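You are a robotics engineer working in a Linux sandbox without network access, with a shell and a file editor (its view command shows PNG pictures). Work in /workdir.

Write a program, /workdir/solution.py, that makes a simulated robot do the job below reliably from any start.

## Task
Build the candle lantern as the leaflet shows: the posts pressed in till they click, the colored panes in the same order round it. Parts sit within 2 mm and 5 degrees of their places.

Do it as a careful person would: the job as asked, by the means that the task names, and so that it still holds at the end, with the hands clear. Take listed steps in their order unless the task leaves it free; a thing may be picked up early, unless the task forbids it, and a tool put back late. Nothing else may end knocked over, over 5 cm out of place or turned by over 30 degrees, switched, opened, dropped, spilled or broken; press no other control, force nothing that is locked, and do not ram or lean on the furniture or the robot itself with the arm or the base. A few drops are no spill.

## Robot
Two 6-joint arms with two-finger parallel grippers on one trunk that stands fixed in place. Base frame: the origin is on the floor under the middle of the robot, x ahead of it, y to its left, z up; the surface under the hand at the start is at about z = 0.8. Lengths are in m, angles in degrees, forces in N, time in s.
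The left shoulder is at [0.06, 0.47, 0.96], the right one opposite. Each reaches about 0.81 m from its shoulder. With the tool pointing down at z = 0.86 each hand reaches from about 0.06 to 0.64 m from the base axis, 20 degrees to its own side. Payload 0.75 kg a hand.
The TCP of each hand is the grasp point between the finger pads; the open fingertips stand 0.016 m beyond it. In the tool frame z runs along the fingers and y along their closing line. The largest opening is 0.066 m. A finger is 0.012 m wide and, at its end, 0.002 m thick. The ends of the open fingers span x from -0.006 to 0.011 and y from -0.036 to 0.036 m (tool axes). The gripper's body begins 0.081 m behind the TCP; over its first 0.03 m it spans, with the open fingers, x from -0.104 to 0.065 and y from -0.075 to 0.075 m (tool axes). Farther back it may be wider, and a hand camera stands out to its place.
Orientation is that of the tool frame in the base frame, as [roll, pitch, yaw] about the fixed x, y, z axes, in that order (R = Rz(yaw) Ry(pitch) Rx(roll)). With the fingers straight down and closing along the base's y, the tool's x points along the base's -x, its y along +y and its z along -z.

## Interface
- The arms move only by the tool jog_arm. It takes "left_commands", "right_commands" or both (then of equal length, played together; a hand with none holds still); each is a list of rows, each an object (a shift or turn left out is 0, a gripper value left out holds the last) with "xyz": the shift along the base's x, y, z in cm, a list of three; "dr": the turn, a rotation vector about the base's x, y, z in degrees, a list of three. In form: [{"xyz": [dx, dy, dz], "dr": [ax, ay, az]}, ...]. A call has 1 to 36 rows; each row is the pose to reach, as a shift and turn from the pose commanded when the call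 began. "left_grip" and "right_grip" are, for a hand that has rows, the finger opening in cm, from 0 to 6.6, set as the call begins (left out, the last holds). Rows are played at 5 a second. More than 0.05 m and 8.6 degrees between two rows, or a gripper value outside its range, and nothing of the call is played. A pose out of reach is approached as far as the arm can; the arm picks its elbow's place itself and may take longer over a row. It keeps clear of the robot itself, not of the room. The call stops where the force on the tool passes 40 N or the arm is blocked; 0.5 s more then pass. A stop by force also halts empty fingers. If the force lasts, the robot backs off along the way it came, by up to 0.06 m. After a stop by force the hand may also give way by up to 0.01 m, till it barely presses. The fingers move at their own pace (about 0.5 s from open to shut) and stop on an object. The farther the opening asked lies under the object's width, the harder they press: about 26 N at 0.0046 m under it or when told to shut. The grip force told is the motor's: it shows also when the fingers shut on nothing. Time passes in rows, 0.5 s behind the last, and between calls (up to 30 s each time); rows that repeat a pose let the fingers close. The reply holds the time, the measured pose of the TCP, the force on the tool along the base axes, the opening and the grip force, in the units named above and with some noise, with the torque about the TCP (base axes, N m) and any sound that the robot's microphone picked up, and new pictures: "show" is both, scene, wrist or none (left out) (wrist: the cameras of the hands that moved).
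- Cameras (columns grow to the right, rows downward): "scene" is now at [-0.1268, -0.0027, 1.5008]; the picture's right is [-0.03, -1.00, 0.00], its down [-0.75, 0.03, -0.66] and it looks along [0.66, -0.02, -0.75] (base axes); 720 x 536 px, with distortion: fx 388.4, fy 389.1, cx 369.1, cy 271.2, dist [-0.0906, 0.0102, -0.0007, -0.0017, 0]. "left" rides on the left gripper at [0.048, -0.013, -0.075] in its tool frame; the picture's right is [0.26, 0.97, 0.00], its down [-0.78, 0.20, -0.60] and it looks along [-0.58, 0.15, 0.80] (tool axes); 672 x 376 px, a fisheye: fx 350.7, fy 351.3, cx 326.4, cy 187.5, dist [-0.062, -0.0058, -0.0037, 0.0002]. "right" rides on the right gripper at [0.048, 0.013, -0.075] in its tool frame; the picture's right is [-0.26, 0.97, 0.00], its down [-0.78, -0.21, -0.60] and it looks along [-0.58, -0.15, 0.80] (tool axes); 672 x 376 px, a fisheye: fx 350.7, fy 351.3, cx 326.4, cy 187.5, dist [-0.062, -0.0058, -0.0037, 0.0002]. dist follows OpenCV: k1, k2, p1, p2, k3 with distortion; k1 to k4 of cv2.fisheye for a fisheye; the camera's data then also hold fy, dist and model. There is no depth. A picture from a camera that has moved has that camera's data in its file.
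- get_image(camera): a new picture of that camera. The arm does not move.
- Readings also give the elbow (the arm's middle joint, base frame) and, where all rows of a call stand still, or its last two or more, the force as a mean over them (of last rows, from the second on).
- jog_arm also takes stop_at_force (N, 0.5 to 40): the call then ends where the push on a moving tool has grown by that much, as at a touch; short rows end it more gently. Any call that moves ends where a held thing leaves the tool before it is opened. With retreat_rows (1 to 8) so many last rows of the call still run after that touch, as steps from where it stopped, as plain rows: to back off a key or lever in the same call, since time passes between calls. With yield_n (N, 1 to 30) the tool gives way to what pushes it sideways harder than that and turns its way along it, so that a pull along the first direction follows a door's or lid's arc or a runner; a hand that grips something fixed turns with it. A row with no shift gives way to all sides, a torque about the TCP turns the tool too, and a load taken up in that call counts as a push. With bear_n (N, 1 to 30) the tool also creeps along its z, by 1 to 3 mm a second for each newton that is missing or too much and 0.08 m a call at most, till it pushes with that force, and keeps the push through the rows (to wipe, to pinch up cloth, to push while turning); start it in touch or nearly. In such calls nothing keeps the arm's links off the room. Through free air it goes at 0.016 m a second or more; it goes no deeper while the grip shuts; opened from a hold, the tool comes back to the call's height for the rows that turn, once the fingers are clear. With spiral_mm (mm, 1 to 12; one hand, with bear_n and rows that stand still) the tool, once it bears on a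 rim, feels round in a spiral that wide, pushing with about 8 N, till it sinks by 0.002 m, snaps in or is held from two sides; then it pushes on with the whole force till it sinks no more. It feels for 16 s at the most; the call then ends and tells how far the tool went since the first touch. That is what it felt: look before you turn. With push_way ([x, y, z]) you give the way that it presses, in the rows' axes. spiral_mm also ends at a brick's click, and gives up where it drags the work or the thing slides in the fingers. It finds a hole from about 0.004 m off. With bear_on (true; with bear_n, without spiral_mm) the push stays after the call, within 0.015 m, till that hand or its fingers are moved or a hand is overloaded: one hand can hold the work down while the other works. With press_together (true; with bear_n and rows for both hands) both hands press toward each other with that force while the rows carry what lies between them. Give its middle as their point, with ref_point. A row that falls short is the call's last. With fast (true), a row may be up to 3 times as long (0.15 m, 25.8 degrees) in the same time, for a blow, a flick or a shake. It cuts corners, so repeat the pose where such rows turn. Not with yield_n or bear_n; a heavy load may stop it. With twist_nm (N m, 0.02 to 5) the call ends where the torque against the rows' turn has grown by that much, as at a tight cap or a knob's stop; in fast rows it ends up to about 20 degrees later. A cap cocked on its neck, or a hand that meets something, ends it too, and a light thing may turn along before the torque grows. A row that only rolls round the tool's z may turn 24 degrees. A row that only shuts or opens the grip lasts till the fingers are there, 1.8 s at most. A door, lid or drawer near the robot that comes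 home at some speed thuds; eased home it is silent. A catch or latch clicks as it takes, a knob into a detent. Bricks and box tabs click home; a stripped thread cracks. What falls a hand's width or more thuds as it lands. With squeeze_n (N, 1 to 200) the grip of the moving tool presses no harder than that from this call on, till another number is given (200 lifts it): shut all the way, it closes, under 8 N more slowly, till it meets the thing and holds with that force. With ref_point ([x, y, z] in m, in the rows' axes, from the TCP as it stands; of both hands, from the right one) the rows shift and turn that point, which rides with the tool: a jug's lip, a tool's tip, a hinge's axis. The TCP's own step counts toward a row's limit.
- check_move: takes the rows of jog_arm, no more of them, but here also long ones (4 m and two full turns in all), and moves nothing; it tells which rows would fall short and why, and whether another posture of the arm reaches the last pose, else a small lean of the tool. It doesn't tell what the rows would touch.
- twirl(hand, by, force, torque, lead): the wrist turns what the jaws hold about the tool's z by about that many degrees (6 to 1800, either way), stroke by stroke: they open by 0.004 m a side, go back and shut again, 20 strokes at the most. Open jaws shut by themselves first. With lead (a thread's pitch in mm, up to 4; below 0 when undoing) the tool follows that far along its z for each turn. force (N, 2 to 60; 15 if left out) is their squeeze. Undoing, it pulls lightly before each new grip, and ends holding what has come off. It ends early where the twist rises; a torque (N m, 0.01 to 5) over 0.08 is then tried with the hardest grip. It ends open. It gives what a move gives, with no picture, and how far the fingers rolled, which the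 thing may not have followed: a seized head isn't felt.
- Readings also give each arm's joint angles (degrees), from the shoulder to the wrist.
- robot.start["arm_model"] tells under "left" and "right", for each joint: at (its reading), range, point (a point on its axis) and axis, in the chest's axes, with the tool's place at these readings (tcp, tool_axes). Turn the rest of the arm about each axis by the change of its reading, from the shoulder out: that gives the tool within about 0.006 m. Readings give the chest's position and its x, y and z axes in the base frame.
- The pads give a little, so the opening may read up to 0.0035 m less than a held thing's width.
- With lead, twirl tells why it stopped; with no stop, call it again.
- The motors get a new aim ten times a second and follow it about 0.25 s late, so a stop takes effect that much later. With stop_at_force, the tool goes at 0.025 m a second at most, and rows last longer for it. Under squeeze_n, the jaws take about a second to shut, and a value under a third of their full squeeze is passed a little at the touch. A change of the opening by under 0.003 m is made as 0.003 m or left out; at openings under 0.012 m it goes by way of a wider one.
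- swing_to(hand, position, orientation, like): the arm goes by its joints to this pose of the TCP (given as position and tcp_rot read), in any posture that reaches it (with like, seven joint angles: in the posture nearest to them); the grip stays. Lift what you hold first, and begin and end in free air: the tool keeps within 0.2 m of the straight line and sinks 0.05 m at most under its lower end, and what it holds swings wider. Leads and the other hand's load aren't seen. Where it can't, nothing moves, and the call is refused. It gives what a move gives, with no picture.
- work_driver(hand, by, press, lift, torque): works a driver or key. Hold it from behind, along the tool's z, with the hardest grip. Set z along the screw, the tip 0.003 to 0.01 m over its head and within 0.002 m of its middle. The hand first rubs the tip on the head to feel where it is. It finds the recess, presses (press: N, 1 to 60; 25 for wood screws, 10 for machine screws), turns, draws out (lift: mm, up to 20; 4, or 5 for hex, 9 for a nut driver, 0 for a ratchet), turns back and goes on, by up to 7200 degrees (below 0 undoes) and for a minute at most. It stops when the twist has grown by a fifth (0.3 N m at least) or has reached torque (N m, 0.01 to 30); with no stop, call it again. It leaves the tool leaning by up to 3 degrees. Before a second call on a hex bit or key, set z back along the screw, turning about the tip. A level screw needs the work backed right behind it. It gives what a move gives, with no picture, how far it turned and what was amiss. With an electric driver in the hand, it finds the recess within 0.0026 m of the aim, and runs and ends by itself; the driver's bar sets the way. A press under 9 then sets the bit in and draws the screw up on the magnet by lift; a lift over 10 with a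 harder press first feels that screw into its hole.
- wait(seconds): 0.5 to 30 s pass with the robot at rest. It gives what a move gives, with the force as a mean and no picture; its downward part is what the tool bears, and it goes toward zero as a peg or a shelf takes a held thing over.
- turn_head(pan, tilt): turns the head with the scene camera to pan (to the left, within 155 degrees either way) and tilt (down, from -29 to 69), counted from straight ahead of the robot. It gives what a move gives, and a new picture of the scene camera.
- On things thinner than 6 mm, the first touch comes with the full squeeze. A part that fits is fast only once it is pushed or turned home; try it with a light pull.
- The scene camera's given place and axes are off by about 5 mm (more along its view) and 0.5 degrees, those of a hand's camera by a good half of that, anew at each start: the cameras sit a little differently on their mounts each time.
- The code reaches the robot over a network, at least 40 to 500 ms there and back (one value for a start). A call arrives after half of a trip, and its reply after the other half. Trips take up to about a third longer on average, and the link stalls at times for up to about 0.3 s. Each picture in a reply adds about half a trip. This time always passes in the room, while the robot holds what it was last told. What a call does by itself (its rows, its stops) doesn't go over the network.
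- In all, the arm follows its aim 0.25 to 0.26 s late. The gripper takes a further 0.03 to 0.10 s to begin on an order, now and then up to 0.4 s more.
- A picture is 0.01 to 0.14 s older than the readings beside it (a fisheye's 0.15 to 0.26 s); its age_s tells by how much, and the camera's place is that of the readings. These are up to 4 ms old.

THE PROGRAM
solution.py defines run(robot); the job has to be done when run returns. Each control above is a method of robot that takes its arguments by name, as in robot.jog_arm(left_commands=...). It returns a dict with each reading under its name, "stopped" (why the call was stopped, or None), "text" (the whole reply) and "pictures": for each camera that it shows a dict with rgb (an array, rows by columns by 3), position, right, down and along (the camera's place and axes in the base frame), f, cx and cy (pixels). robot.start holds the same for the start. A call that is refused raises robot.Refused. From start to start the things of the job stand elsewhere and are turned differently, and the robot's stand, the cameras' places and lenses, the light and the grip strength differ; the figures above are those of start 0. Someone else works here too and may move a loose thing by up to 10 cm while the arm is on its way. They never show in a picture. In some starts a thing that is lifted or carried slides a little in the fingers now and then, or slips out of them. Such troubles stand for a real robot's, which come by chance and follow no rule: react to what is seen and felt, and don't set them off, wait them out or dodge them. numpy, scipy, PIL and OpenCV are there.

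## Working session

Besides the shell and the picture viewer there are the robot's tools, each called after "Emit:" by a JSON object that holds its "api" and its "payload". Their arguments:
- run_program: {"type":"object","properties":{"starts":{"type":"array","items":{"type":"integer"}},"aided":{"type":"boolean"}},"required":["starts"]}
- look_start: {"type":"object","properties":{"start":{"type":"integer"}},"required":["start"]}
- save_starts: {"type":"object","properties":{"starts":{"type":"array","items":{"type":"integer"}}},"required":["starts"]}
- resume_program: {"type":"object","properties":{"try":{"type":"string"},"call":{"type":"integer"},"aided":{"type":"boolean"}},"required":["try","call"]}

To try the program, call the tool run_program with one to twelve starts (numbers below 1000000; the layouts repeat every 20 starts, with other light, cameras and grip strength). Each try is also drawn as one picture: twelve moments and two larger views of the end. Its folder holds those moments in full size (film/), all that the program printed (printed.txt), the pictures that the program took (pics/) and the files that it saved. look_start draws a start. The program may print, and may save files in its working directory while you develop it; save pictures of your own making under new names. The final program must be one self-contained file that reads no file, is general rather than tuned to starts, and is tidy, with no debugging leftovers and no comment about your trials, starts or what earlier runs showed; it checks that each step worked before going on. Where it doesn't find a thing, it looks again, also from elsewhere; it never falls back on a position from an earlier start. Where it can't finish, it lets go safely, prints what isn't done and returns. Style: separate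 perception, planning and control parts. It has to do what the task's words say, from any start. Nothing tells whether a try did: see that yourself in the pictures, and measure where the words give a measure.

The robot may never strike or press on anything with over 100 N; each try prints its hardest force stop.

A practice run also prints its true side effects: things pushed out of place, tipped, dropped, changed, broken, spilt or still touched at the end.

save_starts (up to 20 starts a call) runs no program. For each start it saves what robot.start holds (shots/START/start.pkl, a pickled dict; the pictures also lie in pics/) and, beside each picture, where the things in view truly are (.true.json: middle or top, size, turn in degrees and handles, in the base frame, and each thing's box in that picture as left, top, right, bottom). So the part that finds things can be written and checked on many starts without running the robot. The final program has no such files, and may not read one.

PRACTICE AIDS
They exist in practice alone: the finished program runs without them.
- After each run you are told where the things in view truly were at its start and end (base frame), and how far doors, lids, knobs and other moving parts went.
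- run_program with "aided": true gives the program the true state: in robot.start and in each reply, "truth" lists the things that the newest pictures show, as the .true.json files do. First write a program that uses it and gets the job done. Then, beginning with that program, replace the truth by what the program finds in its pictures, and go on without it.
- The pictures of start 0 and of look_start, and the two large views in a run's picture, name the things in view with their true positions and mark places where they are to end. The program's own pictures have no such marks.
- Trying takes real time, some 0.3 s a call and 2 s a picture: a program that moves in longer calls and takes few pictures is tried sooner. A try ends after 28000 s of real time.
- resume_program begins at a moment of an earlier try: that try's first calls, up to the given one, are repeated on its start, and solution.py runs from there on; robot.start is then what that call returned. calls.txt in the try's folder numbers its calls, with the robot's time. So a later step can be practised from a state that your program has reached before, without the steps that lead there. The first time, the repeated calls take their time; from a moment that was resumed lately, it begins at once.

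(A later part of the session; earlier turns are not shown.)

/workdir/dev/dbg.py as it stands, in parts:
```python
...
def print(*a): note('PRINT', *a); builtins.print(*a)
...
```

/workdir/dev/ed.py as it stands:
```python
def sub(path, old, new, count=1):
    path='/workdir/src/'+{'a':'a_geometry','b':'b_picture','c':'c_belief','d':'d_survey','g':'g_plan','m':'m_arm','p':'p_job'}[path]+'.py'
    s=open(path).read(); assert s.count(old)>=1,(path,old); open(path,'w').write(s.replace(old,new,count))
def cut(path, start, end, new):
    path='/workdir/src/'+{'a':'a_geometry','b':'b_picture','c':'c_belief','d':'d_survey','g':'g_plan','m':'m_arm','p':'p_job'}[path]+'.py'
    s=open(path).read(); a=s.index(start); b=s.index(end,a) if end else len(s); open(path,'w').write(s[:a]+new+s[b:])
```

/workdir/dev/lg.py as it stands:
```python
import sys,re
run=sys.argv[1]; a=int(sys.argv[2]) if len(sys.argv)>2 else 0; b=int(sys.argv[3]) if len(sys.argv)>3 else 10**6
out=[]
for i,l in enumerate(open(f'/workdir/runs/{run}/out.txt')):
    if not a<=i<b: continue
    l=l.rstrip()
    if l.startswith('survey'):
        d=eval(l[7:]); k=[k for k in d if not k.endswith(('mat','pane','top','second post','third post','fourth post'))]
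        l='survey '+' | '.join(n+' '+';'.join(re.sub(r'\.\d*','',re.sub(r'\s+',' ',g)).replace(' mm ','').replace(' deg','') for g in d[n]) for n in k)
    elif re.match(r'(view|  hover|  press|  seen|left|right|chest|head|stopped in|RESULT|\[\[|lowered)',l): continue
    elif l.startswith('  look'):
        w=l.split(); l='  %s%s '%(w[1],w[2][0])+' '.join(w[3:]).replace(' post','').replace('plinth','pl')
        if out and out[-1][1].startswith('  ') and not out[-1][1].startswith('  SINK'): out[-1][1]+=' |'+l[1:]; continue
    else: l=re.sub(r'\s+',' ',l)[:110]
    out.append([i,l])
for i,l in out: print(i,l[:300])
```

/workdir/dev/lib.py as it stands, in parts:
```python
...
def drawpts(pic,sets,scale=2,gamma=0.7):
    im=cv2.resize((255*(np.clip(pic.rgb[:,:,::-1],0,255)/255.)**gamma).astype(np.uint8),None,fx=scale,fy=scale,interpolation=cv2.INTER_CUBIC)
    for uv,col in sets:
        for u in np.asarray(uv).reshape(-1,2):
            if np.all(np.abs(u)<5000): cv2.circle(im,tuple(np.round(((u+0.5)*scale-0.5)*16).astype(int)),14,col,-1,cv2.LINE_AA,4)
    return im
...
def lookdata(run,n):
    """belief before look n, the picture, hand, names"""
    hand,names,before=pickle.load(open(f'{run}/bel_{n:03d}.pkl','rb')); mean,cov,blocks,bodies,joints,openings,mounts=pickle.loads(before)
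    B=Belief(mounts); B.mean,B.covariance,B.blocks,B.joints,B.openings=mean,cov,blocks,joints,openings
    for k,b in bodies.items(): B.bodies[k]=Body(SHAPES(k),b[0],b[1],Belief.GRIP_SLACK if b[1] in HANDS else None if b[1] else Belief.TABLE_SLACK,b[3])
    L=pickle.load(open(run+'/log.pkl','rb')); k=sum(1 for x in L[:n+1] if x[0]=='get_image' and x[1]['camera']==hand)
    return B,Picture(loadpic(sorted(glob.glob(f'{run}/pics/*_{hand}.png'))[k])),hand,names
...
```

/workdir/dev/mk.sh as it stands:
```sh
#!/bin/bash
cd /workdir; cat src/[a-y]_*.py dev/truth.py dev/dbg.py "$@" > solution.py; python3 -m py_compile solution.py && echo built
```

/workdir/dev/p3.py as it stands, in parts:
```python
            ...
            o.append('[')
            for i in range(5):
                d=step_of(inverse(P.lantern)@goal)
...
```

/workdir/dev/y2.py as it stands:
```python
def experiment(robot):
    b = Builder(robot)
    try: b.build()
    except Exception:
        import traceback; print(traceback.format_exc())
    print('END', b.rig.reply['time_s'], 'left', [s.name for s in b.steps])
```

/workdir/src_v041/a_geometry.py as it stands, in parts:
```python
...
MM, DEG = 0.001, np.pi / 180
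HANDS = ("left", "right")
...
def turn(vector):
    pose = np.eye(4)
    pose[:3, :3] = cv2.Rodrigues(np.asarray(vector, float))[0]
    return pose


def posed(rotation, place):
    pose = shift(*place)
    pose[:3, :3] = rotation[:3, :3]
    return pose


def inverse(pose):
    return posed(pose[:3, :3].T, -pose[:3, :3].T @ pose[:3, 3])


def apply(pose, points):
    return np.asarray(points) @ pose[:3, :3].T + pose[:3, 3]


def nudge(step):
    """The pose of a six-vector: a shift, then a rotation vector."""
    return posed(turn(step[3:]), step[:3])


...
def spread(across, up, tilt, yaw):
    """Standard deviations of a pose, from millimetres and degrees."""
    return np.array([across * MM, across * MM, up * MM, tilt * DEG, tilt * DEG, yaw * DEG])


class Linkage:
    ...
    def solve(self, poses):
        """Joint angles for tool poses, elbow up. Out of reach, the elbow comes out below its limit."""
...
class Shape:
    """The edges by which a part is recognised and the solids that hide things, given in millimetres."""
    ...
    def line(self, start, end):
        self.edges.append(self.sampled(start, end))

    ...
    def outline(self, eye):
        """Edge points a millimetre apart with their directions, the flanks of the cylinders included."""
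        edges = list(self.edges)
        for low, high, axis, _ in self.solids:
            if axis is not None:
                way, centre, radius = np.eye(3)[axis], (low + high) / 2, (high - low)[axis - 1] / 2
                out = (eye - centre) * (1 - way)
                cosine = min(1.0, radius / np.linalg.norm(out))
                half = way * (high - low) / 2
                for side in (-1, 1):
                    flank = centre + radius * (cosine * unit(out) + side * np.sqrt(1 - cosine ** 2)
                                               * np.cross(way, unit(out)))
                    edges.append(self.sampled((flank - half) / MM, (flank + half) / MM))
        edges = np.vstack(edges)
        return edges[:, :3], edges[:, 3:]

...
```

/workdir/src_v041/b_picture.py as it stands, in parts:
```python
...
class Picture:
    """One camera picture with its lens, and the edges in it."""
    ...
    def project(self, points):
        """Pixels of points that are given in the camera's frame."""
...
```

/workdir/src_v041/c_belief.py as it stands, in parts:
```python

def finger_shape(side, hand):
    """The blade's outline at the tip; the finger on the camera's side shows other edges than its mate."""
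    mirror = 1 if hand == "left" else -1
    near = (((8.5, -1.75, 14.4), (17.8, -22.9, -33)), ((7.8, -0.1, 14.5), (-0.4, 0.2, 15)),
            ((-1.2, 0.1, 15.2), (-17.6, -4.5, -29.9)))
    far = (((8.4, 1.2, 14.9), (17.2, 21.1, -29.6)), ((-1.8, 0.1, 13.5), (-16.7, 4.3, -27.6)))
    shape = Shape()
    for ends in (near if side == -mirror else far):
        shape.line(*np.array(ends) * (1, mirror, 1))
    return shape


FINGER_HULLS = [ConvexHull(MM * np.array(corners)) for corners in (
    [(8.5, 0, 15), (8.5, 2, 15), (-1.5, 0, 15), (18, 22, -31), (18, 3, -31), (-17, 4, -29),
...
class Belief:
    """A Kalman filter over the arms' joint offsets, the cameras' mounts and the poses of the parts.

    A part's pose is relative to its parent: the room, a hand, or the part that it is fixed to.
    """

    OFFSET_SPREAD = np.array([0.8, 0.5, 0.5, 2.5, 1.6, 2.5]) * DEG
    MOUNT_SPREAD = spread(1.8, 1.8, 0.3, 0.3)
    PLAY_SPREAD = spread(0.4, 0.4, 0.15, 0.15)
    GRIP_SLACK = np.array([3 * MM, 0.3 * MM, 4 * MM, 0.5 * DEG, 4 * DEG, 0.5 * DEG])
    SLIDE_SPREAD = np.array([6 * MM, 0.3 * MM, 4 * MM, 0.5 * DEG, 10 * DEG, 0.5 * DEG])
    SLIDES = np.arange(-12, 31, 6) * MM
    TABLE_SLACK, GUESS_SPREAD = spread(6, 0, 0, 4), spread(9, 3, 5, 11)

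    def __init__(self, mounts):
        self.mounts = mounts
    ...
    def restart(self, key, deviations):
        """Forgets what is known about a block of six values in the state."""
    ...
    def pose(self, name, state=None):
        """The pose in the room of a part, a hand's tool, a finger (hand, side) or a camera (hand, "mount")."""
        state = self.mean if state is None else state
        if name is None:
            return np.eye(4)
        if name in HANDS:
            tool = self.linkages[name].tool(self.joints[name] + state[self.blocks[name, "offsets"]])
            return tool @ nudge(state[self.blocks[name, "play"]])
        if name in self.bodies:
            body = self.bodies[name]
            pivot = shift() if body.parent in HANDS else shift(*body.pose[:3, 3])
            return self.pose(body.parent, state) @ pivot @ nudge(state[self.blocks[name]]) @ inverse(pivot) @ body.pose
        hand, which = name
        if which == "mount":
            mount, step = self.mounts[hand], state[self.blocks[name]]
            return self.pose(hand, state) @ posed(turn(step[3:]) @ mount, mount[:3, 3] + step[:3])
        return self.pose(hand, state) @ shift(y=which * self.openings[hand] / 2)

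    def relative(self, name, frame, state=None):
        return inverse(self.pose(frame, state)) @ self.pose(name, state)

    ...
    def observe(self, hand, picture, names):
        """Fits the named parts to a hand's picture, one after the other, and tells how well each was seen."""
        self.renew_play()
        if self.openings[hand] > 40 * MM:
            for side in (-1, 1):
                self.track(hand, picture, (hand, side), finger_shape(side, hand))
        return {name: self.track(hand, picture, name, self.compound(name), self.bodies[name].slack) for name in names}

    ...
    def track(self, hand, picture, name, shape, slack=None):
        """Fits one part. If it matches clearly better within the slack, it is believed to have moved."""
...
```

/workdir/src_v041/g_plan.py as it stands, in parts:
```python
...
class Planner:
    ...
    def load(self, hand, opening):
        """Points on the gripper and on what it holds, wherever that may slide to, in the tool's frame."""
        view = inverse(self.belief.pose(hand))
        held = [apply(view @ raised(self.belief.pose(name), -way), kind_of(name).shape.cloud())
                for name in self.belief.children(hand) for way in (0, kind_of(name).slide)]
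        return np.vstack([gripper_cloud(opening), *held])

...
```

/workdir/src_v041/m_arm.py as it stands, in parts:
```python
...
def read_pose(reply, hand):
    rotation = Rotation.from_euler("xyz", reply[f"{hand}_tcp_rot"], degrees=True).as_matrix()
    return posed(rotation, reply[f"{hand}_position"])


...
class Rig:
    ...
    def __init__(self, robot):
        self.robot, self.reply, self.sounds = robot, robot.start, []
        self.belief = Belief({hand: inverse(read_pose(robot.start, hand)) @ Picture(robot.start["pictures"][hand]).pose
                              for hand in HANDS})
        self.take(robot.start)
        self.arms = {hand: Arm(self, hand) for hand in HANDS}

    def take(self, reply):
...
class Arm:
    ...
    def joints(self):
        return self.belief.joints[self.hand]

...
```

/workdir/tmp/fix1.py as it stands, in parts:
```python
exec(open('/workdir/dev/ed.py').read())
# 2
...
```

```bash
cd /workdir && for r in runs/041_*; do echo $r; grep "  slide " $r/out.txt | sed -E 's/Sighting\(points=([0-9]+), match=([0-9.]{1,4})[0-9]*\)/\1\/\2/g' | cut -c8-170; done
```

```text
runs/041_start1019
 candle [233, 178, 176, 180, 177, 170, 171, -52, -63] [37/0.94, 191/0.93, 41/0.92] [ 0.21  0.46 -1.15] mm [0.5 0.4 0.2] deg
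 first post [86, 185, 292, 310, 318, 307, 227, 225, 130] [94/0.97, 240/0.94, 80/0.97] [0.34 0.26 0.86] mm [ 0.1 -0.2 -0.2] deg
 second post [246, 180, 256, 251, 251, 211, 255, 67, 57] [53/0.92, 255/0.93, 58/0.91] [-0.24  0.39 -1.32] mm [ 0.6 -0.3 -0.5] deg
 third post [314, 181, 202, 272, 297, 288, 217, 220, 133] [85/0.94, 265/0.81, 84/0.92] [-0.15  0.36 -1.03] mm [ 0.8 -0.8 -0.1] deg
 fourth post [279, 162, 229, 233, 227, 227, 197, 131, 96] [38/0.94, 275/0.88, 38/0.94] [ 0.26  0.16 -0.05] mm [-0.4 -0.5 -0.5] deg
 pink pane [173, 163, 158, 151, 163, 156, 166, 165, -97] [92/0.84, 92/0.70, 91/0.89] [-0.49 -0.42  1.78] mm [-0.1  3.   0.7] deg
 blue pane [212, 167, 170, 169, 167, 167, 170, 174, -58] [76/0.88, 93/1.0, 75/0.90] [-0.84 -0.    1.21] mm [ 0.2 -0.9  0.1] deg
 green pane [210, 158, 162, 160, 163, 161, 163, 162, -33] [76/0.89, 92/0.98, 76/0.89] [-0.82  0.03  0.57] mm [ 0.2 -0.7  0.1] deg
 yellow pane [202, 170, 166, 166, 167, 174, 168, 27, 24] [90/0.83, 91/0.93, 91/0.84] [-0.25  0.08 -2.12] mm [0.2 1.1 0.3] deg
 top [475, 417, 428, 424, 427, 416, 413, 430, -118] [218/0.91, 170/0.80, 223/0.92] [-0.22 -1.18  0.54] mm [-1.2  0.8  0.6] deg
runs/041_start1026
 candle [210, 155, 156, 154, 153, 155, 156, -48, -49] [40/0.95, 189/0.86, 39/0.94] [ 0.06  0.32 -1.14] mm [-0.1  0.2  0.2] deg
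 first post [29, 161, 158, 219, 206, 170, 134, 178, 63] [67/0.62, 286/0.90, 44/0.86] [ 0.76  0.01 -0.75] mm [-0.4  0.7 -0.1] deg
 second post [318, 245, 182, 243, 254, 268, 84, 119, 100] [50/0.92, 278/0.90, 54/0.98] [ 1.21  0.17 -0.87] mm [0.1 0.1 0. ] deg
 third post [305, 232, 236, 256, 251, 252, 175, 153, 106] [53/0.90, 276/0.88, 56/0.94] [ 0.41 -0.06 -0.83] mm [-0.5  0.1  0.5] deg
 fourth post [162, 190, 122, 184, 210, 215, 100, 45, 12] [57/0.87, 231/0.90, 55/0.90] [ 0.66 -0.32 -1.11] mm [-0.6 -0.2  1.6] deg
 pink pane [-24, 112, 114, 111, 118, 116, 41, 20, -37] [96/0.87, 126/0.64, 98/0.85] [13.34 -3.72  0.88] mm [-0.6 -1.6 -1.8] deg
 pink pane [166, 219, 192, 217, 218, 220, 217, 0, -26] [92/0.98, 112/0.97, 92/0.95] [ 2.17 -4.17  4.29] mm [-1.  -9.7 -1.2] deg
 blue pane [174, 170, 166, 168, 179, 171, 172, 169, -25] [71/0.95, 130/0.92, 70/0.95] [-1.22 -3.62  2.24] mm [-0.8 -0.2 -1.2] deg
 green pane [223, 169, 169, 171, 163, 171, 168, -90, -107] [68/0.92, 138/0.86, 69/0.95] [ 0.87 -3.35 -2.51] mm [-0.6  1.  -1.1] deg
 yellow pane [121, 114, 117, 110, 111, 110, 111, -11, -84] [94/0.51, 137/0.91, 94/0.52] [-0.52 -3.28 -2.02] mm [-0.5  2.2 -1.2] deg
 top [512, 521, 524, 521, 533, 529, 520, -167, -161] [210/0.94, 320/0.84, 209/0.94] [-0.63 -3.08 -1.04] mm [ 0.1 -0.  -1.2] deg
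runs/041_start1027
 candle [181, 185, 185, 186, 184, 186, -32, 9, -77] [39/0.94, 196/0.94, 41/0.95] [-0.13  0.28 -0.27] mm [0.1 0.1 0.1] deg
 first post [269, 118, 192, 115, 128, 260, 153, 167, 77] [56/0.94, 277/0.81, 54/0.92] [ 0.78  0.15 -0.5 ] mm [ 0.1 -0.5  0.7] deg
 second post [124, 263, 233, 256, 261, 231, 260, 143, 117] [54/0.98, 281/0.91, 40/1.0] [1.6  0.04 1.04] mm [-0.3  0.1  0. ] deg
 third post [141, 261, 289, 290, 289, 279, 257, 213, 186] [82/0.84, 276/0.93, 82/0.84] [ 1.25  0.33 -0.84] mm [ 0.8  0.2 -0.4] deg
 fourth post [278, 227, 224, 226, 229, 222, 161, 132, 50] [49/1.0, 224/0.89, 51/1.0] [ 0.64  0.18 -2.56] mm [ 0.2 -0.   0.3] deg
 pink pane [178, 116, 121, 120, 124, 119, 124, 117, -44] [72/0.90, 94/0.85, 72/0.87] [-0.1  -0.05  1.03] mm [-0.   0.3 -0.1] deg
 blue pane [284, 207, 207, 208, 210, 212, 27, 6, 35] [116/0.94, 89/0.94, 115/0.93] [-0.16 -0.23 -1.06] mm [-0.   0.1 -0.2] deg
 green pane [75, 179, 183, 188, 198, 224, 215, 76, -23] [114/0.96, 93/0.88, 115/0.96] [-0.94 -0.28 -0.93] mm [-0.1  4.1  0.2] deg
 yellow pane [199, 149, 158, 163, 152, 131, 114, 24, -60] [90/0.91, 91/0.76, 90/0.92] [-0.01 -0.58 -2.12] mm [-0.2  0.3  0. ] deg
 top [378, 531, 536, 527, 542, 541, 271, -126, -112] [224/0.96, 256/0.86, 224/0.95] [-0.4  -0.07 -3.65] mm [-0.1  1.   0.1] deg
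runs/041_start71
 candle [248, 184, 184, 184, 182, 181, -28, -16, -41] [41/0.90, 188/0.97, 45/0.91] [ 0.82  0.35 -1.37] mm [-0.1  0.3  0.1] deg
 first post [258, 190, 231, 244, 237, 218, 222, 41, 143] [51/0.86, 266/0.84, 51/0.86] [-0.44  0.21 -0.29] mm [-0.  -0.5 -0.3] deg
 second post [326, 282, 274, 288, 283, 285, 288, 126, 41] [51/0.96, 277/0.91, 52/0.96] [-0.16  0.11 -1.2 ] mm [0.4 0.  0.8] deg
 third post [342, 296, 314, 313, 309, 313, 310, 163, 228] [89/0.93, 277/0.83, 90/0.94] [ 0.32  0.19 -0.99] mm [ 0.6 -0.   0.5] deg
 fourth post [325, 240, 346, 344, 353, 324, 248, 202, 136] [119/0.96, 246/0.86, 132/0.96] [0.56 0.07 0.57] mm [ 0.  -0.   0.6] deg
 pink pane [215, 150, 153, 150, 157, 159, 155, 39, -37] [87/0.89, 94/0.88, 88/0.92] [-0.44 -0.01 -0.39] mm [0.1 0.2 0.1] deg
 blue pane [183, 141, 147, 140, 144, 148, 96, 35, 14] [83/0.85, 96/0.82, 82/0.87] [-0.31 -0.31 -0.07] mm [-0.2 -0.2 -0.2] deg
 green pane [288, 236, 227, 236, 236, 228, 230, 139, 84] [119/0.91, 97/0.97, 118/0.90] [1.42 0.12 3.99] mm [0.2 2.7 0.1] deg
 yellow pane [155, 176, 172, 170, 170, 169, 167, 169, 15] [74/1.0, 102/0.93, 74/1.0] [0.19 0.23 2.74] mm [ 0.1  2.5 -0.6] deg
 top [-63, 599, 603, 596, 599, 612, -54, -7, -110] [244/0.96, 278/0.88, 246/0.96] [-0.86 -0.1  -2.49] mm [-0.8  4.1  0.1] deg
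runs/041_start73
 candle [238, 184, 180, 180, 182, 182, 184, -75, -91] [40/0.82, 200/0.95, 46/0.82] [-0.83  0.32 -0.57] mm [ 0.1 -0.2  0.2] deg
 first post [266, 215, 207, 253, 212, 159, 165, 159, 104] [63/0.96, 241/0.80, 64/0.96] [-0.52  0.8  -0.24] mm [ 0.8  0.1 -2.3] deg
 second post [148, 206, 251, 192, 197, 166, 102, 57, 58] [69/0.95, 270/0.85, 66/0.92] [ 0.37  0.39 -0.96] mm [ 0.6 -0.4 -0.7] deg
 third post [227, 204, 313, 327, 299, 324, 150, 137, 31] [81/0.95, 287/0.92, 77/0.96] [ 1.38  0.28 -1.66] mm [ 0.5 -0.3  0. ] deg
 fourth post [361, 272, 271, 310, 314, 306, 306, 169, 175] [64/0.96, 293/0.90, 66/0.96] [ 0.03  0.25 -0.57] mm [-0.3 -0.5 -1. ] deg
 pink pane [197, 137, 182, 174, 181, 137, 21, -31, -31] [92/0.80, 93/0.93, 92/0.82] [-0.3  -0.2   0.69] mm [0.  0.8 0.1] deg
 blue pane [227, 171, 162, 160, 163, 163, 163, 5, -17] [86/0.88, 91/1.0, 86/0.90] [-0.48 -0.12  0.47] mm [ 0.1 -0.   0.1] deg
 green pane [225, 154, 152, 157, 157, 155, 161, 22, -1] [98/0.87, 86/0.94, 97/0.88] [-3.43  0.05  0.28] mm [0.2 1.5 0.3] deg
 yellow pane [277, 223, 220, 224, 219, 219, 221, 120, 15] [118/0.88, 89/0.98, 118/0.91] [ 0.34  0.07 -0.74] mm [0.1 0.7 0. ] deg
 top [572, 507, 500, 492, 488, 485, 493, -45, -109] [187/0.93, 277/0.93, 190/0.93] [-0.75  0.57 -0.68] mm [ 0.  -0.3  0.1] deg
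runs/041_start79
 candle [226, 173, 169, 162, 164, 161, -19, -25, -64] [41/0.87, 176/0.96, 43/0.88] [-0.25  0.32 -0.45] mm [-0.   0.4  0.2] deg
 first post [184, 150, 159, 202, 212, 207, 121, 121, 88] [43/0.95, 224/0.93, 43/0.95] [-0.11  0.02 -2.22] mm [-0.7 -0.4  0.1] deg
 second post [290, 172, 198, 262, 265, 266, 173, 171, 114] [81/0.93, 210/0.83, 87/0.95] [ 0.88 -0.05 -1.42] mm [-0.8 -0.2 -0.2] deg
 third post [261, 191, 280, 276, 262, 276, 206, 174, 126] [69/0.95, 244/0.93, 77/0.92] [ 0.71  0.13 -2.16] mm [ 0.5 -0.6  0.4] deg
 fourth post [315, 167, 253, 236, 242, 253, 147, 40, 50] [40/1.0, 275/0.93, 40/0.95] [ 0.28  0.1  -0.08] mm [-0.5 -0.6 -0.5] deg
 pink pane [245, 172, 177, 174, 177, 180, 172, 44, 61] [91/0.89, 111/0.94, 91/0.91] [-0.5  -0.03  0.94] mm [0.2 0.2 0.1] deg
 blue pane [276, 219, 221, 224, 223, 224, 223, 46, 44] [85/0.98, 111/0.99, 86/0.98] [-0.9  -0.11  1.19] mm [ 0.2 -0.5  0.1] deg
 green pane [257, 198, 194, 196, 194, 194, 196, 193, 69] [75/0.97, 113/1.0, 75/0.98] [-2.01 -0.06  0.25] mm [ 0.2 -0.1  0. ] deg
 yellow pane [271, 217, 210, 215, 215, 216, 216, 216, 86] [89/0.94, 111/0.99, 89/0.96] [ 0.2  -0.05 -0.92] mm [0.2 1.3 0.2] deg
 top [426, 438, 427, 410, 408, 404, 396, 425, -36] [218/0.93, 181/0.85, 215/0.92] [-1.55 -1.16 -0.88] mm [-1.5  0.7 -0.4] deg
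```

```bash
cd /workdir && grep -n "PRINT" runs/041_start1026/out.txt runs/041_start71/out.txt runs/041_start73/out.txt | cut -c1-150; python3 dev/lg.py 041_start1026 0 40
```

```text
runs/041_start1026/out.txt:16:PRINT While fitting the candle: the plinth is not where it was.
runs/041_start1026/out.txt:320:PRINT While fitting the pink pane: the pink pane cannot be brought over its place.
runs/041_start1026/out.txt:497:PRINT END 1466.8 left []
runs/041_start71/out.txt:55:PRINT While fitting the candle: the left arm was stopped: stopped in row 23 (left hand): the held thing left the tool; the
runs/041_start71/out.txt:427:PRINT While fitting the yellow pane: the yellow pane has been moved.
runs/041_start71/out.txt:501:PRINT END 1270.8 left []
runs/041_start73/out.txt:483:PRINT While fitting the top: the top has been moved.
runs/041_start73/out.txt:516:PRINT END 1226.6 left []
0 ===== candle
1 survey plinth [476 -46 818 ][ 0 0 11] | first post [552 139 820 ][0 0 0] | candle [423 138 808 ][0 0 5]
3   7l pl:205/1.00 mat:65/1.00 pane mat:58/0.71 | 9l pl:175/1.00 mat:63/0.98 pane mat:113/0.79 | 11l candle:71/0.94
8 ends [0.7 0.43]
10   13l candle:72/0.89
11 ends [0.72 0.45]
12 inspected 2 [410.33 123.08 805.52] mm [-0.1 -0.2 5. ] deg
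13 stroke left plinth [-41. 3.4 8.5] mm [-23.5 -23.5 -87.8] deg [460.99 -57.5 818.02] mm [ -0.1 -0. 101.9] deg [4
14   15l pl:231/0.23
15 PRINT While fitting the candle: the plinth is not where it was.
16 ===== candle
17 survey plinth [407 -60 818 ][ 0 0 11] | first post [554 141 820 ][0 0 1] | candle [424 138 808 ][ 0 0 -8];[470 145 828 ][ 124 6 -124]
19   22l pl:198/0.99 mat:129/0.72 pane mat:49/0.71 | 24l pl:191/0.97 mat:70/0.99 pane mat:107/0.77 | 26l candle:71/0.90
24 ends [0.75 0.37]
26   28l candle:71/0.96
27 ends [0.74 0.43]
28 inspected 2 [411.32 126.67 805.84] mm [-0.3 -0.2 -8. ] deg
29 hold candle [-1.3 -2.25 41.5 ] mm [ -31.3 -18.1 -116.8] deg tilt 30
30   30l candle:111/0.96 | 32l candle:126/0.94
32 reach candle [ 0.03 -1.62 0.3 ] mm [ 0.2 -0.2 -0. ] deg
33 gripped #34 t127 F [0.7, -0.2, 1.2] w 0.0348
34   36l candle:189/0.94
35 held [0.73 0.41 1.31] mm [ 0.2 -0.3 -0.1] deg
37   40r pl:168/0.99
38  slide candle [210, 155, 156, 154, 153, 155, 156, -48, -49] [Sighting(points=40, match=0.95), Sighting(points=
39   45r pl:164/0.99 candle:38/0.92
```

```bash
cd /workdir && n=$(grep -n "===== pink" runs/041_start1026/out.txt | head -1 | cut -d: -f1); sed -n "$n,$((n+75))p" runs/041_start1026/out.txt | grep -v "^view\|^survey" | sed -E 's/Sighting\(points=([0-9]+), match=([0-9.]{1,4})[0-9]*\)/\1\/\2/g; s/ +/ /g' | cut -c1-170; cat > dev/mt.py <<'E'
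exec(open('/workdir/dev/lib.py').read())
run=sys.argv[1]; hand=sys.argv[2]; last=None
for f in sorted(glob.glob(run+'/bel_*.pkl')):
    h,names,before=pickle.load(open(f,'rb')); mean,cov,blocks,*_=pickle.loads(before)
    v=np.r_[mean[blocks[hand,'mount']]/[MM,MM,MM,DEG,DEG,DEG],mean[blocks[hand,'offsets']]/DEG]
    if last is None or np.abs(v-last).max()>float(sys.argv[3]): print(f[-7:-4],h,names,v[:6],v[6:]); last=v
E
python3 dev/mt.py runs/041_start1026 right 0.3
```

```text
===== pink pane
stroke right second post [ 3. 0. 62.] mm [ 0. -0. 0.] deg [461.23 -4.57 817.69] mm [ 0.3 -0.3 11.8] deg [ 444.55 -105.44 818. ] mm [ 0. 0. -3.2] deg
 look 309 right plinth:568/0.92
 look 311 right plinth:694/0.94
reach second post [-0.67 -0.14 0.98] mm [-0.1 -0.2 0.1] deg
gripped #313 t787 F [-3.2, -3.5, 0.1] w 0.0151 
slid #314 t790 F [3.3, 6.1, -0.1] w 0.0151 
[440.07 -98.98 818. ] mm [ 0. 0. -2.2] deg
slid more #316 t793 F [0.2, 0.0, 0.2] w 0.0151 
[ 442.35 -105.38 818. ] mm [ 0. 0. -3.1] deg
 look 321 right plinth:482/0.85 post mat:68/0.65 pane mat:78/0.97
slid to [ 445.54 -107.29 817.53] mm [ 0.1 -0.2 -1.7] deg goal [ 444.55 -105.44 818. ] mm [ 0. 0. -3.2] deg
hold pink pane [12. -0. 74.] mm [ 0. -0. 180.] deg tilt 0
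 look 324 right pink pane:133/0.98 green pane:91/0.88 blue pane:71/1.00
 look 326 right pink pane:165/0.93 green pane:87/0.99 blue pane:72/0.97
reach pink pane [ 0.27 -0.86 0.54] mm [ 0.3 -0.1 -0.1] deg
gripped #328 t826 F [1.6, 0.5, 0.0] w 0.0019 
 look 330 right pink pane:131/0.92
held [-0.47 2.05 -1.08] mm [-0.9 0.1 1.3] deg
 look 335 left plinth:437/0.95
 slide pink pane [-24, 112, 114, 111, 118, 116, 41, 20, -37] [96/0.87, 126/0.64, 98/0.85] [13.34 -3.72 0.88] mm [-0.6 -1.6 -1.8] deg
 look 340 left plinth:437/0.95 pink pane:84/0.90
 look 341 right pink pane:127/0.65 plinth:165/0.81
 look 343 left plinth:441/0.95 pink pane:71/0.83
 look 344 right pink pane:129/0.65 plinth:191/0.84
 hover [[-0.38, -0.61, 12.99], [-0.39, -0.38, 11.22]] side 0.56 dq [ 0.06 -1.11 2.41 0. -2.36 0. ]
 look 346 left plinth:430/0.93 pink pane:71/0.93
 look 347 right pink pane:128/0.64 plinth:183/0.84
 hover [[-0.35, -0.71, 13.6], [-0.65, 0.19, 6.42]] side 0.57 dq [-2.27 -2.74 5.78 4.31 -5.68 -2.21]
 look 349 left plinth:428/0.95 pink pane:58/0.88
 look 350 right pink pane:134/0.74 plinth:162/0.80
 hover [[-6.04, -2.65, -0.39], [-6.07, -3.87, -2.64]] side 7.06 dq [-0.09 -0.26 -0.33 1.59 0. -1.1 ]
 look 352 left plinth:426/0.95 pink pane:66/0.86
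 look 353 right pink pane:130/0.70 plinth:146/0.88
 hover [[-4.35, -3.05, 3.34], [-4.38, -1.97, 1.58]] side 5.30 dq [ 0.19 -0.67 1.08 0.71 -1.42 0.62]
 look 355 left plinth:425/0.96 pink pane:65/0.78
 look 356 right pink pane:129/0.70 plinth:138/0.85
 hover [[-1.74, -3.19, 2.33], [-1.77, -1.19, 1.24]] side 3.77 dq [-0.08 -0.42 0.53 0.73 -0.48 1.08]
 look 358 left plinth:427/0.95 pink pane:59/0.92
 look 359 right pink pane:128/0.76 plinth:169/0.82
 hover [[-15.51, -4.86, 3.32], [-15.72, -5.1, -2.7]] side 15.28 dq [ 0.15 -1.21 1.81 2.99 -3.43 -0.96]
PRINT While fitting the pink pane: the pink pane cannot be brought over its place.
===== pink pane
 look 368 left plinth:660/0.96 post mat:51/0.98 pane mat:47/0.83
 look 370 left plinth:422/0.93 post mat:0/0.00 pane mat:66/0.94
 look 376 left plinth:342/0.94
 slide pink pane [166, 219, 192, 217, 218, 220, 217, 0, -26] [92/0.98, 112/0.97, 92/0.95] [ 2.17 -4.17 4.29] mm [-1. -9.7 -1.2] deg
 look 381 left plinth:310/0.95 pink pane:106/0.96
 look 382 right pink pane:108/0.89 plinth:144/0.93
 look 384 left plinth:297/0.91 pink pane:104/0.90
 look 385 right pink pane:112/0.93 plinth:141/0.90
 hover [[-0.15, 0.7, 9.49], [-0.15, 0.53, 9.39]] side 0.44 dq [-0.04 -0.21 0.45 0. -0.31 0. ]
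 look 387 left plinth:287/0.94 pink pane:102/0.95
 look 388 right pink pane:108/0.90 plinth:125/0.97
 hover [[0.4, 0.47, 0.03], [0.39, 0.46, 0.52]] side 0.03 dq [-0. 0.39 -1.46 0. 1.26 0. ]
 SINK [0. 0.] [[0.15, -0.43, -6.83], [0.14, -0.3, -6.63]] F [ 9.8 10.8 2.5] free 2.6 q [ 48.53 42.84 39.59 -6.34 91.55 -129.23]
 look 390 left plinth:276/0.95 pink pane:98/0.92
 look 391 right pink pane:116/0.93 plinth:130/0.90
 seen [[0.18, -0.8, -3.05], [0.18, -0.53, -3.22]]
lowered #391 t1023 F [9.8, 10.8, 2.5] w 0.0019 
[[0.18, -0.8, -3.05], [0.18, -0.53, -3.22]] release 0.0
 look 393 left plinth:271/0.97 pink pane:9/0.00
 look 394 right pink pane:80/0.99 plinth:187/0.91
lowered #394 t1030 F [3.2, 2.4, 0.4] w 0.0019 
[[-3.22, 0.33, -99.41], [-3.29, 1.14, -102.75]] release 0.0
 look 398 left plinth:287/0.96 pink pane:38/0.89
RESULT pink pane 38/0.89 [ 0. -0.06 0.24] mm [ 0.1 0.3 -0.2] deg ('true', [0.443, -0.059, 0.867], 177.0, 0, ('rel', [-0.6, 49.0, -0.0]))
===== blue pane
 look 401 right plinth:457/0.79 post mat:70/0.66 pane mat:81/0.99
007 left ('plinth', 'post mat', 'pane mat') [0. 0. 0. 0. 0. 0.] [0. 0. 0. 0. 0. 0.]
045 right ('plinth', 'candle') [ 0.87 -3.53 -2.45 -0.34 -0.12 -1.23] [-1.1  -0.9  -0.53 -0.88  2.55 -0.08]
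049 left ('candle', 'plinth') [ 0.86 -3.76 -2.56 -0.44 -0.08 -1.31] [-1.09 -0.84 -0.44 -0.76  2.22 -0.11]
080 right ('plinth', 'first post') [ 0.86 -3.95 -2.63 -0.53 -0.06 -1.37] [-0.76 -0.02 -0.94 -0.68  1.44 -0.07]
081 left ('first post', 'plinth') [ 0.86 -3.97 -2.64 -0.54 -0.06 -1.37] [-0.62 -0.18 -0.85 -0.87  1.38  0.25]
090 left ('first post', 'plinth') [ 0.85 -3.97 -2.64 -0.55 -0.05 -1.37] [-0.47 -0.24 -0.72 -0.87  1.07  0.21]
140 right ('plinth', 'second post') [ 0.84 -3.98 -2.65 -0.55 -0.03 -1.38] [-0.31 -0.56 -0.34 -0.92  0.74  0.15]
150 left ('second post', 'plinth') [ 0.84 -3.99 -2.65 -0.55 -0.03 -1.38] [-0.04 -0.62 -0.22 -0.99  0.59  0.45]
190 right ('plinth', 'post mat', 'pane mat') [ 0.84 -3.99 -2.64 -0.55 -0.03 -1.39] [ 0.22 -0.84  0.1  -1.09  0.42  0.77]
194 right ('plinth',) [ 0.83 -3.96 -2.63 -0.53 -0.03 -1.38] [ 0.38 -0.97  0.31 -1.15  0.24  1.08]
519 left ('plinth', 'yellow pane') [ 0.82 -3.88 -2.65 -0.49 -0.02 -1.36] [ 0.57 -1.05  0.61 -1.05 -0.02  1.29]
```

```bash
cd /workdir && export OMP_NUM_THREADS=1 && cat > dev/fg.py <<'E'
exec(open('/workdir/dev/lib.py').read())
def note(*a): pass
run,n=sys.argv[1],int(sys.argv[2])
B,pic,hand,names=lookdata(run,n); cam=(hand,'mount')
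def pts(): return [pic.project(apply(B.relative((hand,s),cam),finger_shape(s,hand).outline(np.ones(3))[0][::2])) for s in (-1,1)]
before=pts()
for s in (-1,1): print(s,B.track(hand,pic,(hand,s),finger_shape(s,hand)),B.mean[B.blocks[cam]]/[MM,MM,MM,DEG,DEG,DEG])
im=drawpts(pic,[(p,(0,0,255)) for p in before]+[(p,(0,255,0)) for p in pts()])
cv2.imwrite('tmp/fg.png',im[::-1,::-1])
E
python3 dev/fg.py runs/041_start1026 40; for r in runs/041_* runs/034_* runs/027_*; do python3 - $r <<'E'
import sys,glob,pickle,numpy as np
np.set_printoptions(linewidth=200,suppress=True,precision=1)
h,names,before=pickle.load(open(sorted(glob.glob(sys.argv[1]+'/bel_*.pkl'))[-1],'rb')); mean,cov,blocks,*_=pickle.loads(before)
print(sys.argv[1][5:],*[mean[blocks[h,'mount']]/np.r_[[.001]*3,[np.pi/180]*3] for h in ('left','right')])
E
done
```

```text
-1 Sighting(points=64, match=0.953125) [-0.74 -2.21 -1.17  0.12 -0.03  0.03]
1 Sighting(points=75, match=0.84) [ 0.87 -3.51 -2.43 -0.33 -0.12 -1.22]
041_start1019 [-0.6  0.2  1.9 -0.5  0.2 -0. ] [-2.   0.1 -2.8 -0.2  0.   0.5]
041_start1026 [ 0.1  1.5  0.6 -0.1 -0.2 -0.2] [ 0.8 -3.9 -2.7 -0.5 -0.  -1.4]
041_start1027 [-0.8  2.2 -0.5 -0.2  0.1 -0.1] [-2.1  3.1 -3.   0.2 -0.1  0.4]
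041_start71 [ 1.6 -1.8 -0.4 -0.3 -0.  -0.1] [-1.7 -1.7 -0.5  0.   0.   0.2]
041_start73 [-3.1  0.3 -1.2  0.1 -0.1 -0. ] [-2.6  0.4 -3.8  0.2 -0.2  0.4]
041_start79 [ 2.3  1.  -2.3 -0.2 -0.2 -0.2] [ 0.7 -2.9 -2.7  0.1  0.   0.2]
034_start1003 [-1.  -1.1 -1.2  0.1  0.1 -0.2] [-0.9 -1.8 -1.7  0.2 -0.  -0.1]
034_start1010 [-1.1 -1.  -2.3 -0.3 -0.   0.1] [ 2.4 -1.8  0.7  0.  -0.1  0.2]
034_start1012 [-1.6 -0.3  0.9 -0.1 -0.1 -0.1] [ 4.2  1.4 -5.5  0.2 -0.1  0.3]
034_start1019 [-0.6  0.2  2.  -0.5  0.2  0. ] [-2.   0.1 -2.7 -0.2  0.   0.5]
027_start60 [-1.3 -1.3  1.5 -0.7  0.3 -0.1] [-1.9 -1.9 -0.4 -0.2 -0.2  0.1]
027_start61 [-2.5 -0.8  2.5 -0.4  0.4 -0. ] [ 0.6 -1.5 -0.6 -0.4 -0.  -0. ]
027_start64 [-1.8 -1.2 -3.5 -0.1  0.   0.2] [-2.2  0.3 -0.1 -0.1  0.1  0.1]
027_start67 [ 3.2  2.2 -3.7  0.1  0.  -0.3] [ 1.   2.4 -1.8 -0.  -0.2  0.2]
027_start68 [-2.8 -0.4 -2.7 -0.2 -0.2  0.1] [ 1.2  0.6 -3.  -0.1 -0.4 -0.2]
027_start70 [ 2.6  1.2  0.3 -0.3 -0.1 -0. ] [ 3.3  0.2 -1.7 -0.   0.  -0.1]
027_start71 [ 1.6 -1.8 -0.4 -0.3 -0.  -0.1] [-1.7 -1.7 -0.5  0.   0.   0.2]
027_start73 [-3.1  0.3 -1.3  0.1 -0.1 -0. ] [-2.6  0.3 -3.8  0.2 -0.2  0.4]
027_start74 [ 3.2  1.3 -6.5 -0.1  0.1 -0.3] [ 1.   1.1 -1.7  0.2  0.   0.1]
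027_start77 [-3.6 -1.9 -2.8 -0.3 -0.3  0.4] [ 2.6 -1.5 -0.9 -0.  -0.1 -0.3]
027_start78 [ 3.4 -1.5 -3.9  0.1  0.1 -0.3] [-1.7  0.9  0.7  0.   0.1  0. ]
027_start79 [ 2.3  1.  -2.3 -0.1 -0.1 -0.2] [ 0.8 -3.  -2.7  0.1 -0.   0.1]
```

View /workdir/tmp/fg.png

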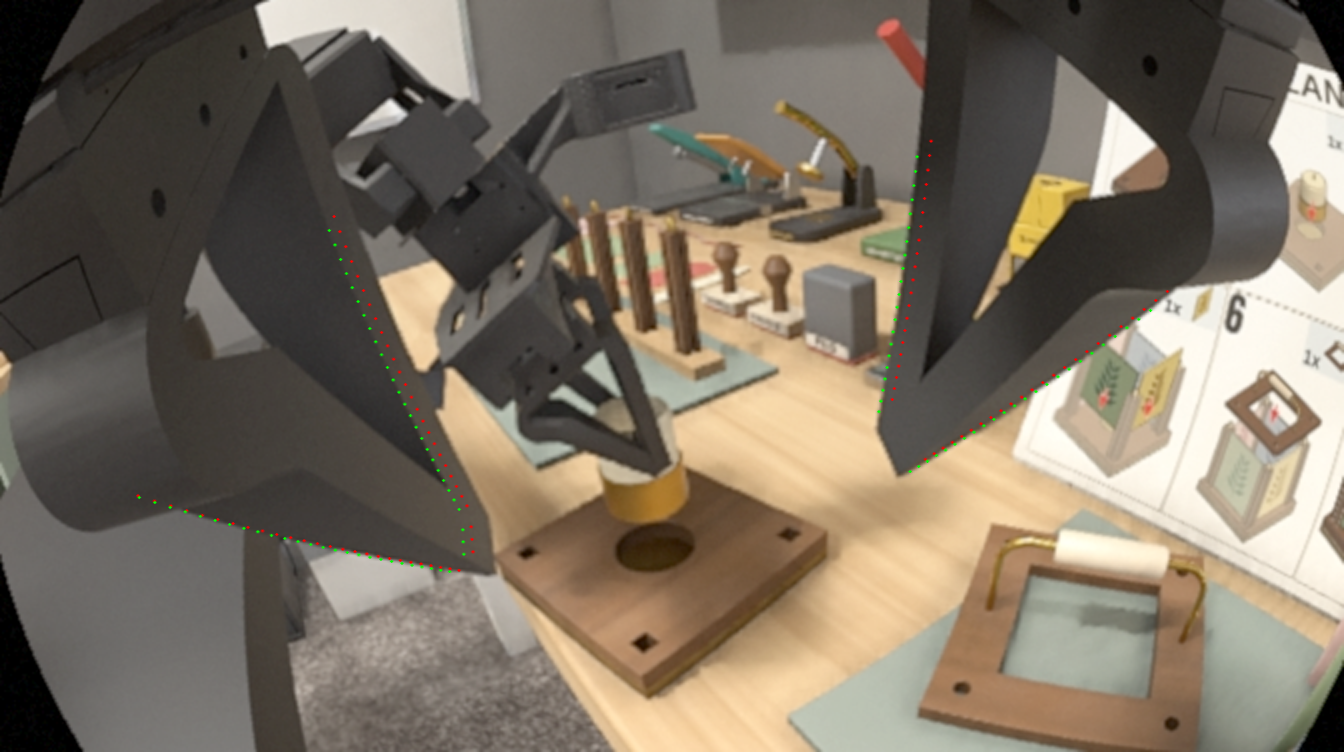

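```bash
cd /workdir && export OMP_NUM_THREADS=1 && python3 - <<'E'
exec(open('dev/ed.py').read())
cut('c','def finger_shape(','FINGER_HULLS =','''def fingers_shape(hand, opening):
    """The outlines of the blades at their tips; the finger on the camera's side shows other edges than its mate."""
    mirror = 1 if hand == "left" else -1
    near = (((8.5, -1.75, 14.4), (17.8, -22.9, -33)), ((7.8, -0.1, 14.5), (-0.4, 0.2, 15)),
            ((-1.2, 0.1, 15.2), (-17.6, -4.5, -29.9)))
    far = (((8.4, 1.2, 14.9), (17.2, 21.1, -29.6)), ((-1.8, 0.1, 13.5), (-16.7, 4.3, -27.6)))
    shape = Shape()
    for side, lines in ((-1, near), (1, far)):
        for ends in lines:
            shape.line(*(ends + side * Y * opening / MM / 2) * (1, mirror, 1))
    return shape


''')
sub('c','''            for side in (-1, 1):
                self.track(hand, picture, (hand, side), finger_shape(side, hand))
''','''            self.track(hand, picture, hand, fingers_shape(hand, self.openings[hand]))
''')
E
cat > dev/fg2.py <<'E'
exec(open('/workdir/dev/lib.py').read())
def note(*a): pass
U=np.array([MM]*3+[DEG]*3); R=[]
for n in range(60):
    start=pickle.load(open(f'shots/{n}/start.pkl','rb'))
    for hand in HANDS:
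        out=[]
        for seed in range(3):
            B=Belief({h: inverse(read_pose(start,h))@Picture(start['pictures'][h]).pose for h in HANDS}); B.random=np.random.default_rng(seed)
            for h in HANDS: B.joints[h]=B.linkages[h].solve(read_pose(start,h)); B.openings[h]=start[h+'_width']
            if seed==0: pic=Picture(start['pictures'][hand])
            s=B.track(hand,pic,hand,fingers_shape(hand,B.openings[hand])); out.append(np.r_[s.points,s.match,B.mean[B.blocks[hand,'mount']]/U])
        out=np.array(out); R.append(out[0])
        if out[:,1].min()<.85 or np.ptp(out[:,2:5],axis=0).max()>1: print(n,hand,'\n',out)
R=np.array(R); print('mean',R.mean(0),'sd',R.std(0),'max',np.abs(R).max(0)); print(np.sqrt(np.diag(B.covariance)[B.blocks[hand,'mount']])/U)
B,pic,hand,names=lookdata('runs/041_start1026',40)
import copy
for seed in range(6):
    C=copy.deepcopy(B); C.random=np.random.default_rng(seed); print(C.track(hand,pic,hand,fingers_shape(hand,C.openings[hand])),C.mean[C.blocks[hand,'mount']]/U)
E
python3 dev/fg2.py
```

```text
10 left 
 [[146.     0.8   -1.08  -3.16   2.65  -0.12  -0.    -1.19]
 [147.     0.84  -1.18  -2.44   2.43   0.21   0.24  -0.92]
 [147.     0.83  -1.16  -2.48   2.46   0.2    0.21  -0.94]]
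28 left 
 [[128.     0.95   4.42  -0.16  -8.12  -0.14  -0.13  -0.04]
 [139.     0.87   2.38   3.84  -0.98  -0.01  -0.17   1.02]
 [139.     0.88   2.39   3.79  -1.04  -0.03  -0.17   1.01]]
50 right 
 [[127.     0.98   5.9    2.87  -6.79  -0.    -0.19   0.09]
 [138.     0.93   3.94  -1.59   0.22  -0.2   -0.23  -1.16]
 [138.     0.93   3.94  -1.59   0.23  -0.2   -0.24  -1.16]]
mean [138.35   0.98  -0.24   0.24  -1.49  -0.06  -0.05   0.01] sd [4.77 0.02 2.39 1.88 2.65 0.18 0.15 0.23] max [152.     1.     5.9    5.05   8.12   0.54   0.37   1.19]
[0.11 0.24 0.15 0.13 0.09 0.08]
Sighting(points=138, match=0.8768115942028986) [ 0.79 -3.1  -2.43 -0.11 -0.08 -1.1 ]
Sighting(points=138, match=0.8840579710144928) [ 0.78 -3.09 -2.42 -0.11 -0.07 -1.1 ]
Sighting(points=138, match=0.8840579710144928) [ 0.79 -3.11 -2.42 -0.12 -0.08 -1.1 ]
Sighting(points=126, match=0.9682539682539683) [  2.84   1.19 -10.1    0.1    0.04  -0.05]
Sighting(points=126, match=0.9603174603174603) [  2.84   1.18 -10.1    0.1    0.03  -0.05]
Sighting(points=138, match=0.8840579710144928) [ 0.78 -3.11 -2.43 -0.12 -0.07 -1.1 ]
```

```bash
cd /workdir && export OMP_NUM_THREADS=1 && python3 - <<'E'
exec(open('dev/ed.py').read())
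sub('c','''            mount, step = self.mounts[hand], state[self.blocks[name]]
            return self.pose(hand, state) @ posed(turn(step[3:]) @ mount, mount[:3, 3] + step[:3])
''','''            return self.pose(hand, state) @ self.mounts[hand] @ nudge(state[self.blocks[name]])
''')
sub('c','MOUNT_SPREAD = spread(1.8, 1.8, 0.3, 0.3)','MOUNT_SPREAD = spread(1.8, 4.5, 0.25, 0.25)')
s=open('dev/fg2.py').read()
s=s.replace('range(3)','range(5)').replace("B,pic,hand,names=lookdata('runs/041_start1026',40)","B,pic,hand,names=lookdata('runs/041_start1026',40); B.restart((hand,'mount'),B.MOUNT_SPREAD)")
open('dev/fg2.py','w').write(s)
E
python3 dev/fg2.py
```

```text
mean [138.08   0.98   0.2    1.17  -1.23  -0.08   0.05   0.04] sd [4.99 0.02 1.83 1.71 3.38 0.13 0.14 0.18] max [152.     1.     6.23   5.9   11.29   0.37   0.39   0.39]
[0.24 0.13 0.12 0.09 0.14 0.04]
Sighting(points=126, match=0.9523809523809523) [  0.38   3.6  -10.01   0.    -0.03  -0.1 ]
Sighting(points=126, match=0.9523809523809523) [  0.37   3.59 -10.    -0.    -0.02  -0.1 ]
Sighting(points=126, match=0.9603174603174603) [ 0.39  3.59 -9.99 -0.   -0.03 -0.1 ]
Sighting(points=126, match=0.9603174603174603) [  0.4    3.6  -10.     0.    -0.03  -0.11]
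Sighting(points=126, match=0.9603174603174603) [  0.38   3.59 -10.01  -0.    -0.02  -0.1 ]
Sighting(points=126, match=0.9603174603174603) [  0.38   3.6  -10.01  -0.    -0.03  -0.1 ]
```

```bash
cd /workdir && export OMP_NUM_THREADS=1 && python3 - <<'E'
exec(open('dev/ed.py').read())
cut('m','        self.belief = Belief({hand','        self.arms = {hand','''        pictures = {hand: Picture(robot.start["pictures"][hand]) for hand in HANDS}
        self.belief = Belief({hand: inverse(read_pose(robot.start, hand)) @ pictures[hand].pose for hand in HANDS})
        self.take(robot.start)
        for hand in HANDS:
            self.belief.observe(hand, pictures[hand], [])
''')
sub('c','''"""Fits the named parts to a hand's picture, one after the other, and tells how well each was seen."""''','''"""Fits the open fingers and then the named parts to a hand's picture, and tells how well each part was seen."""''')
E
dev/mk.sh dev/y2.py && python3 dev/mock.py 0 | tail -1 && rm -rf src_v042 && cp -r src src_v042
```

```text
built
0 cpu 52 pics 182 handgap 40 limits 0 PRINT END 893.9000000000441 left []
```

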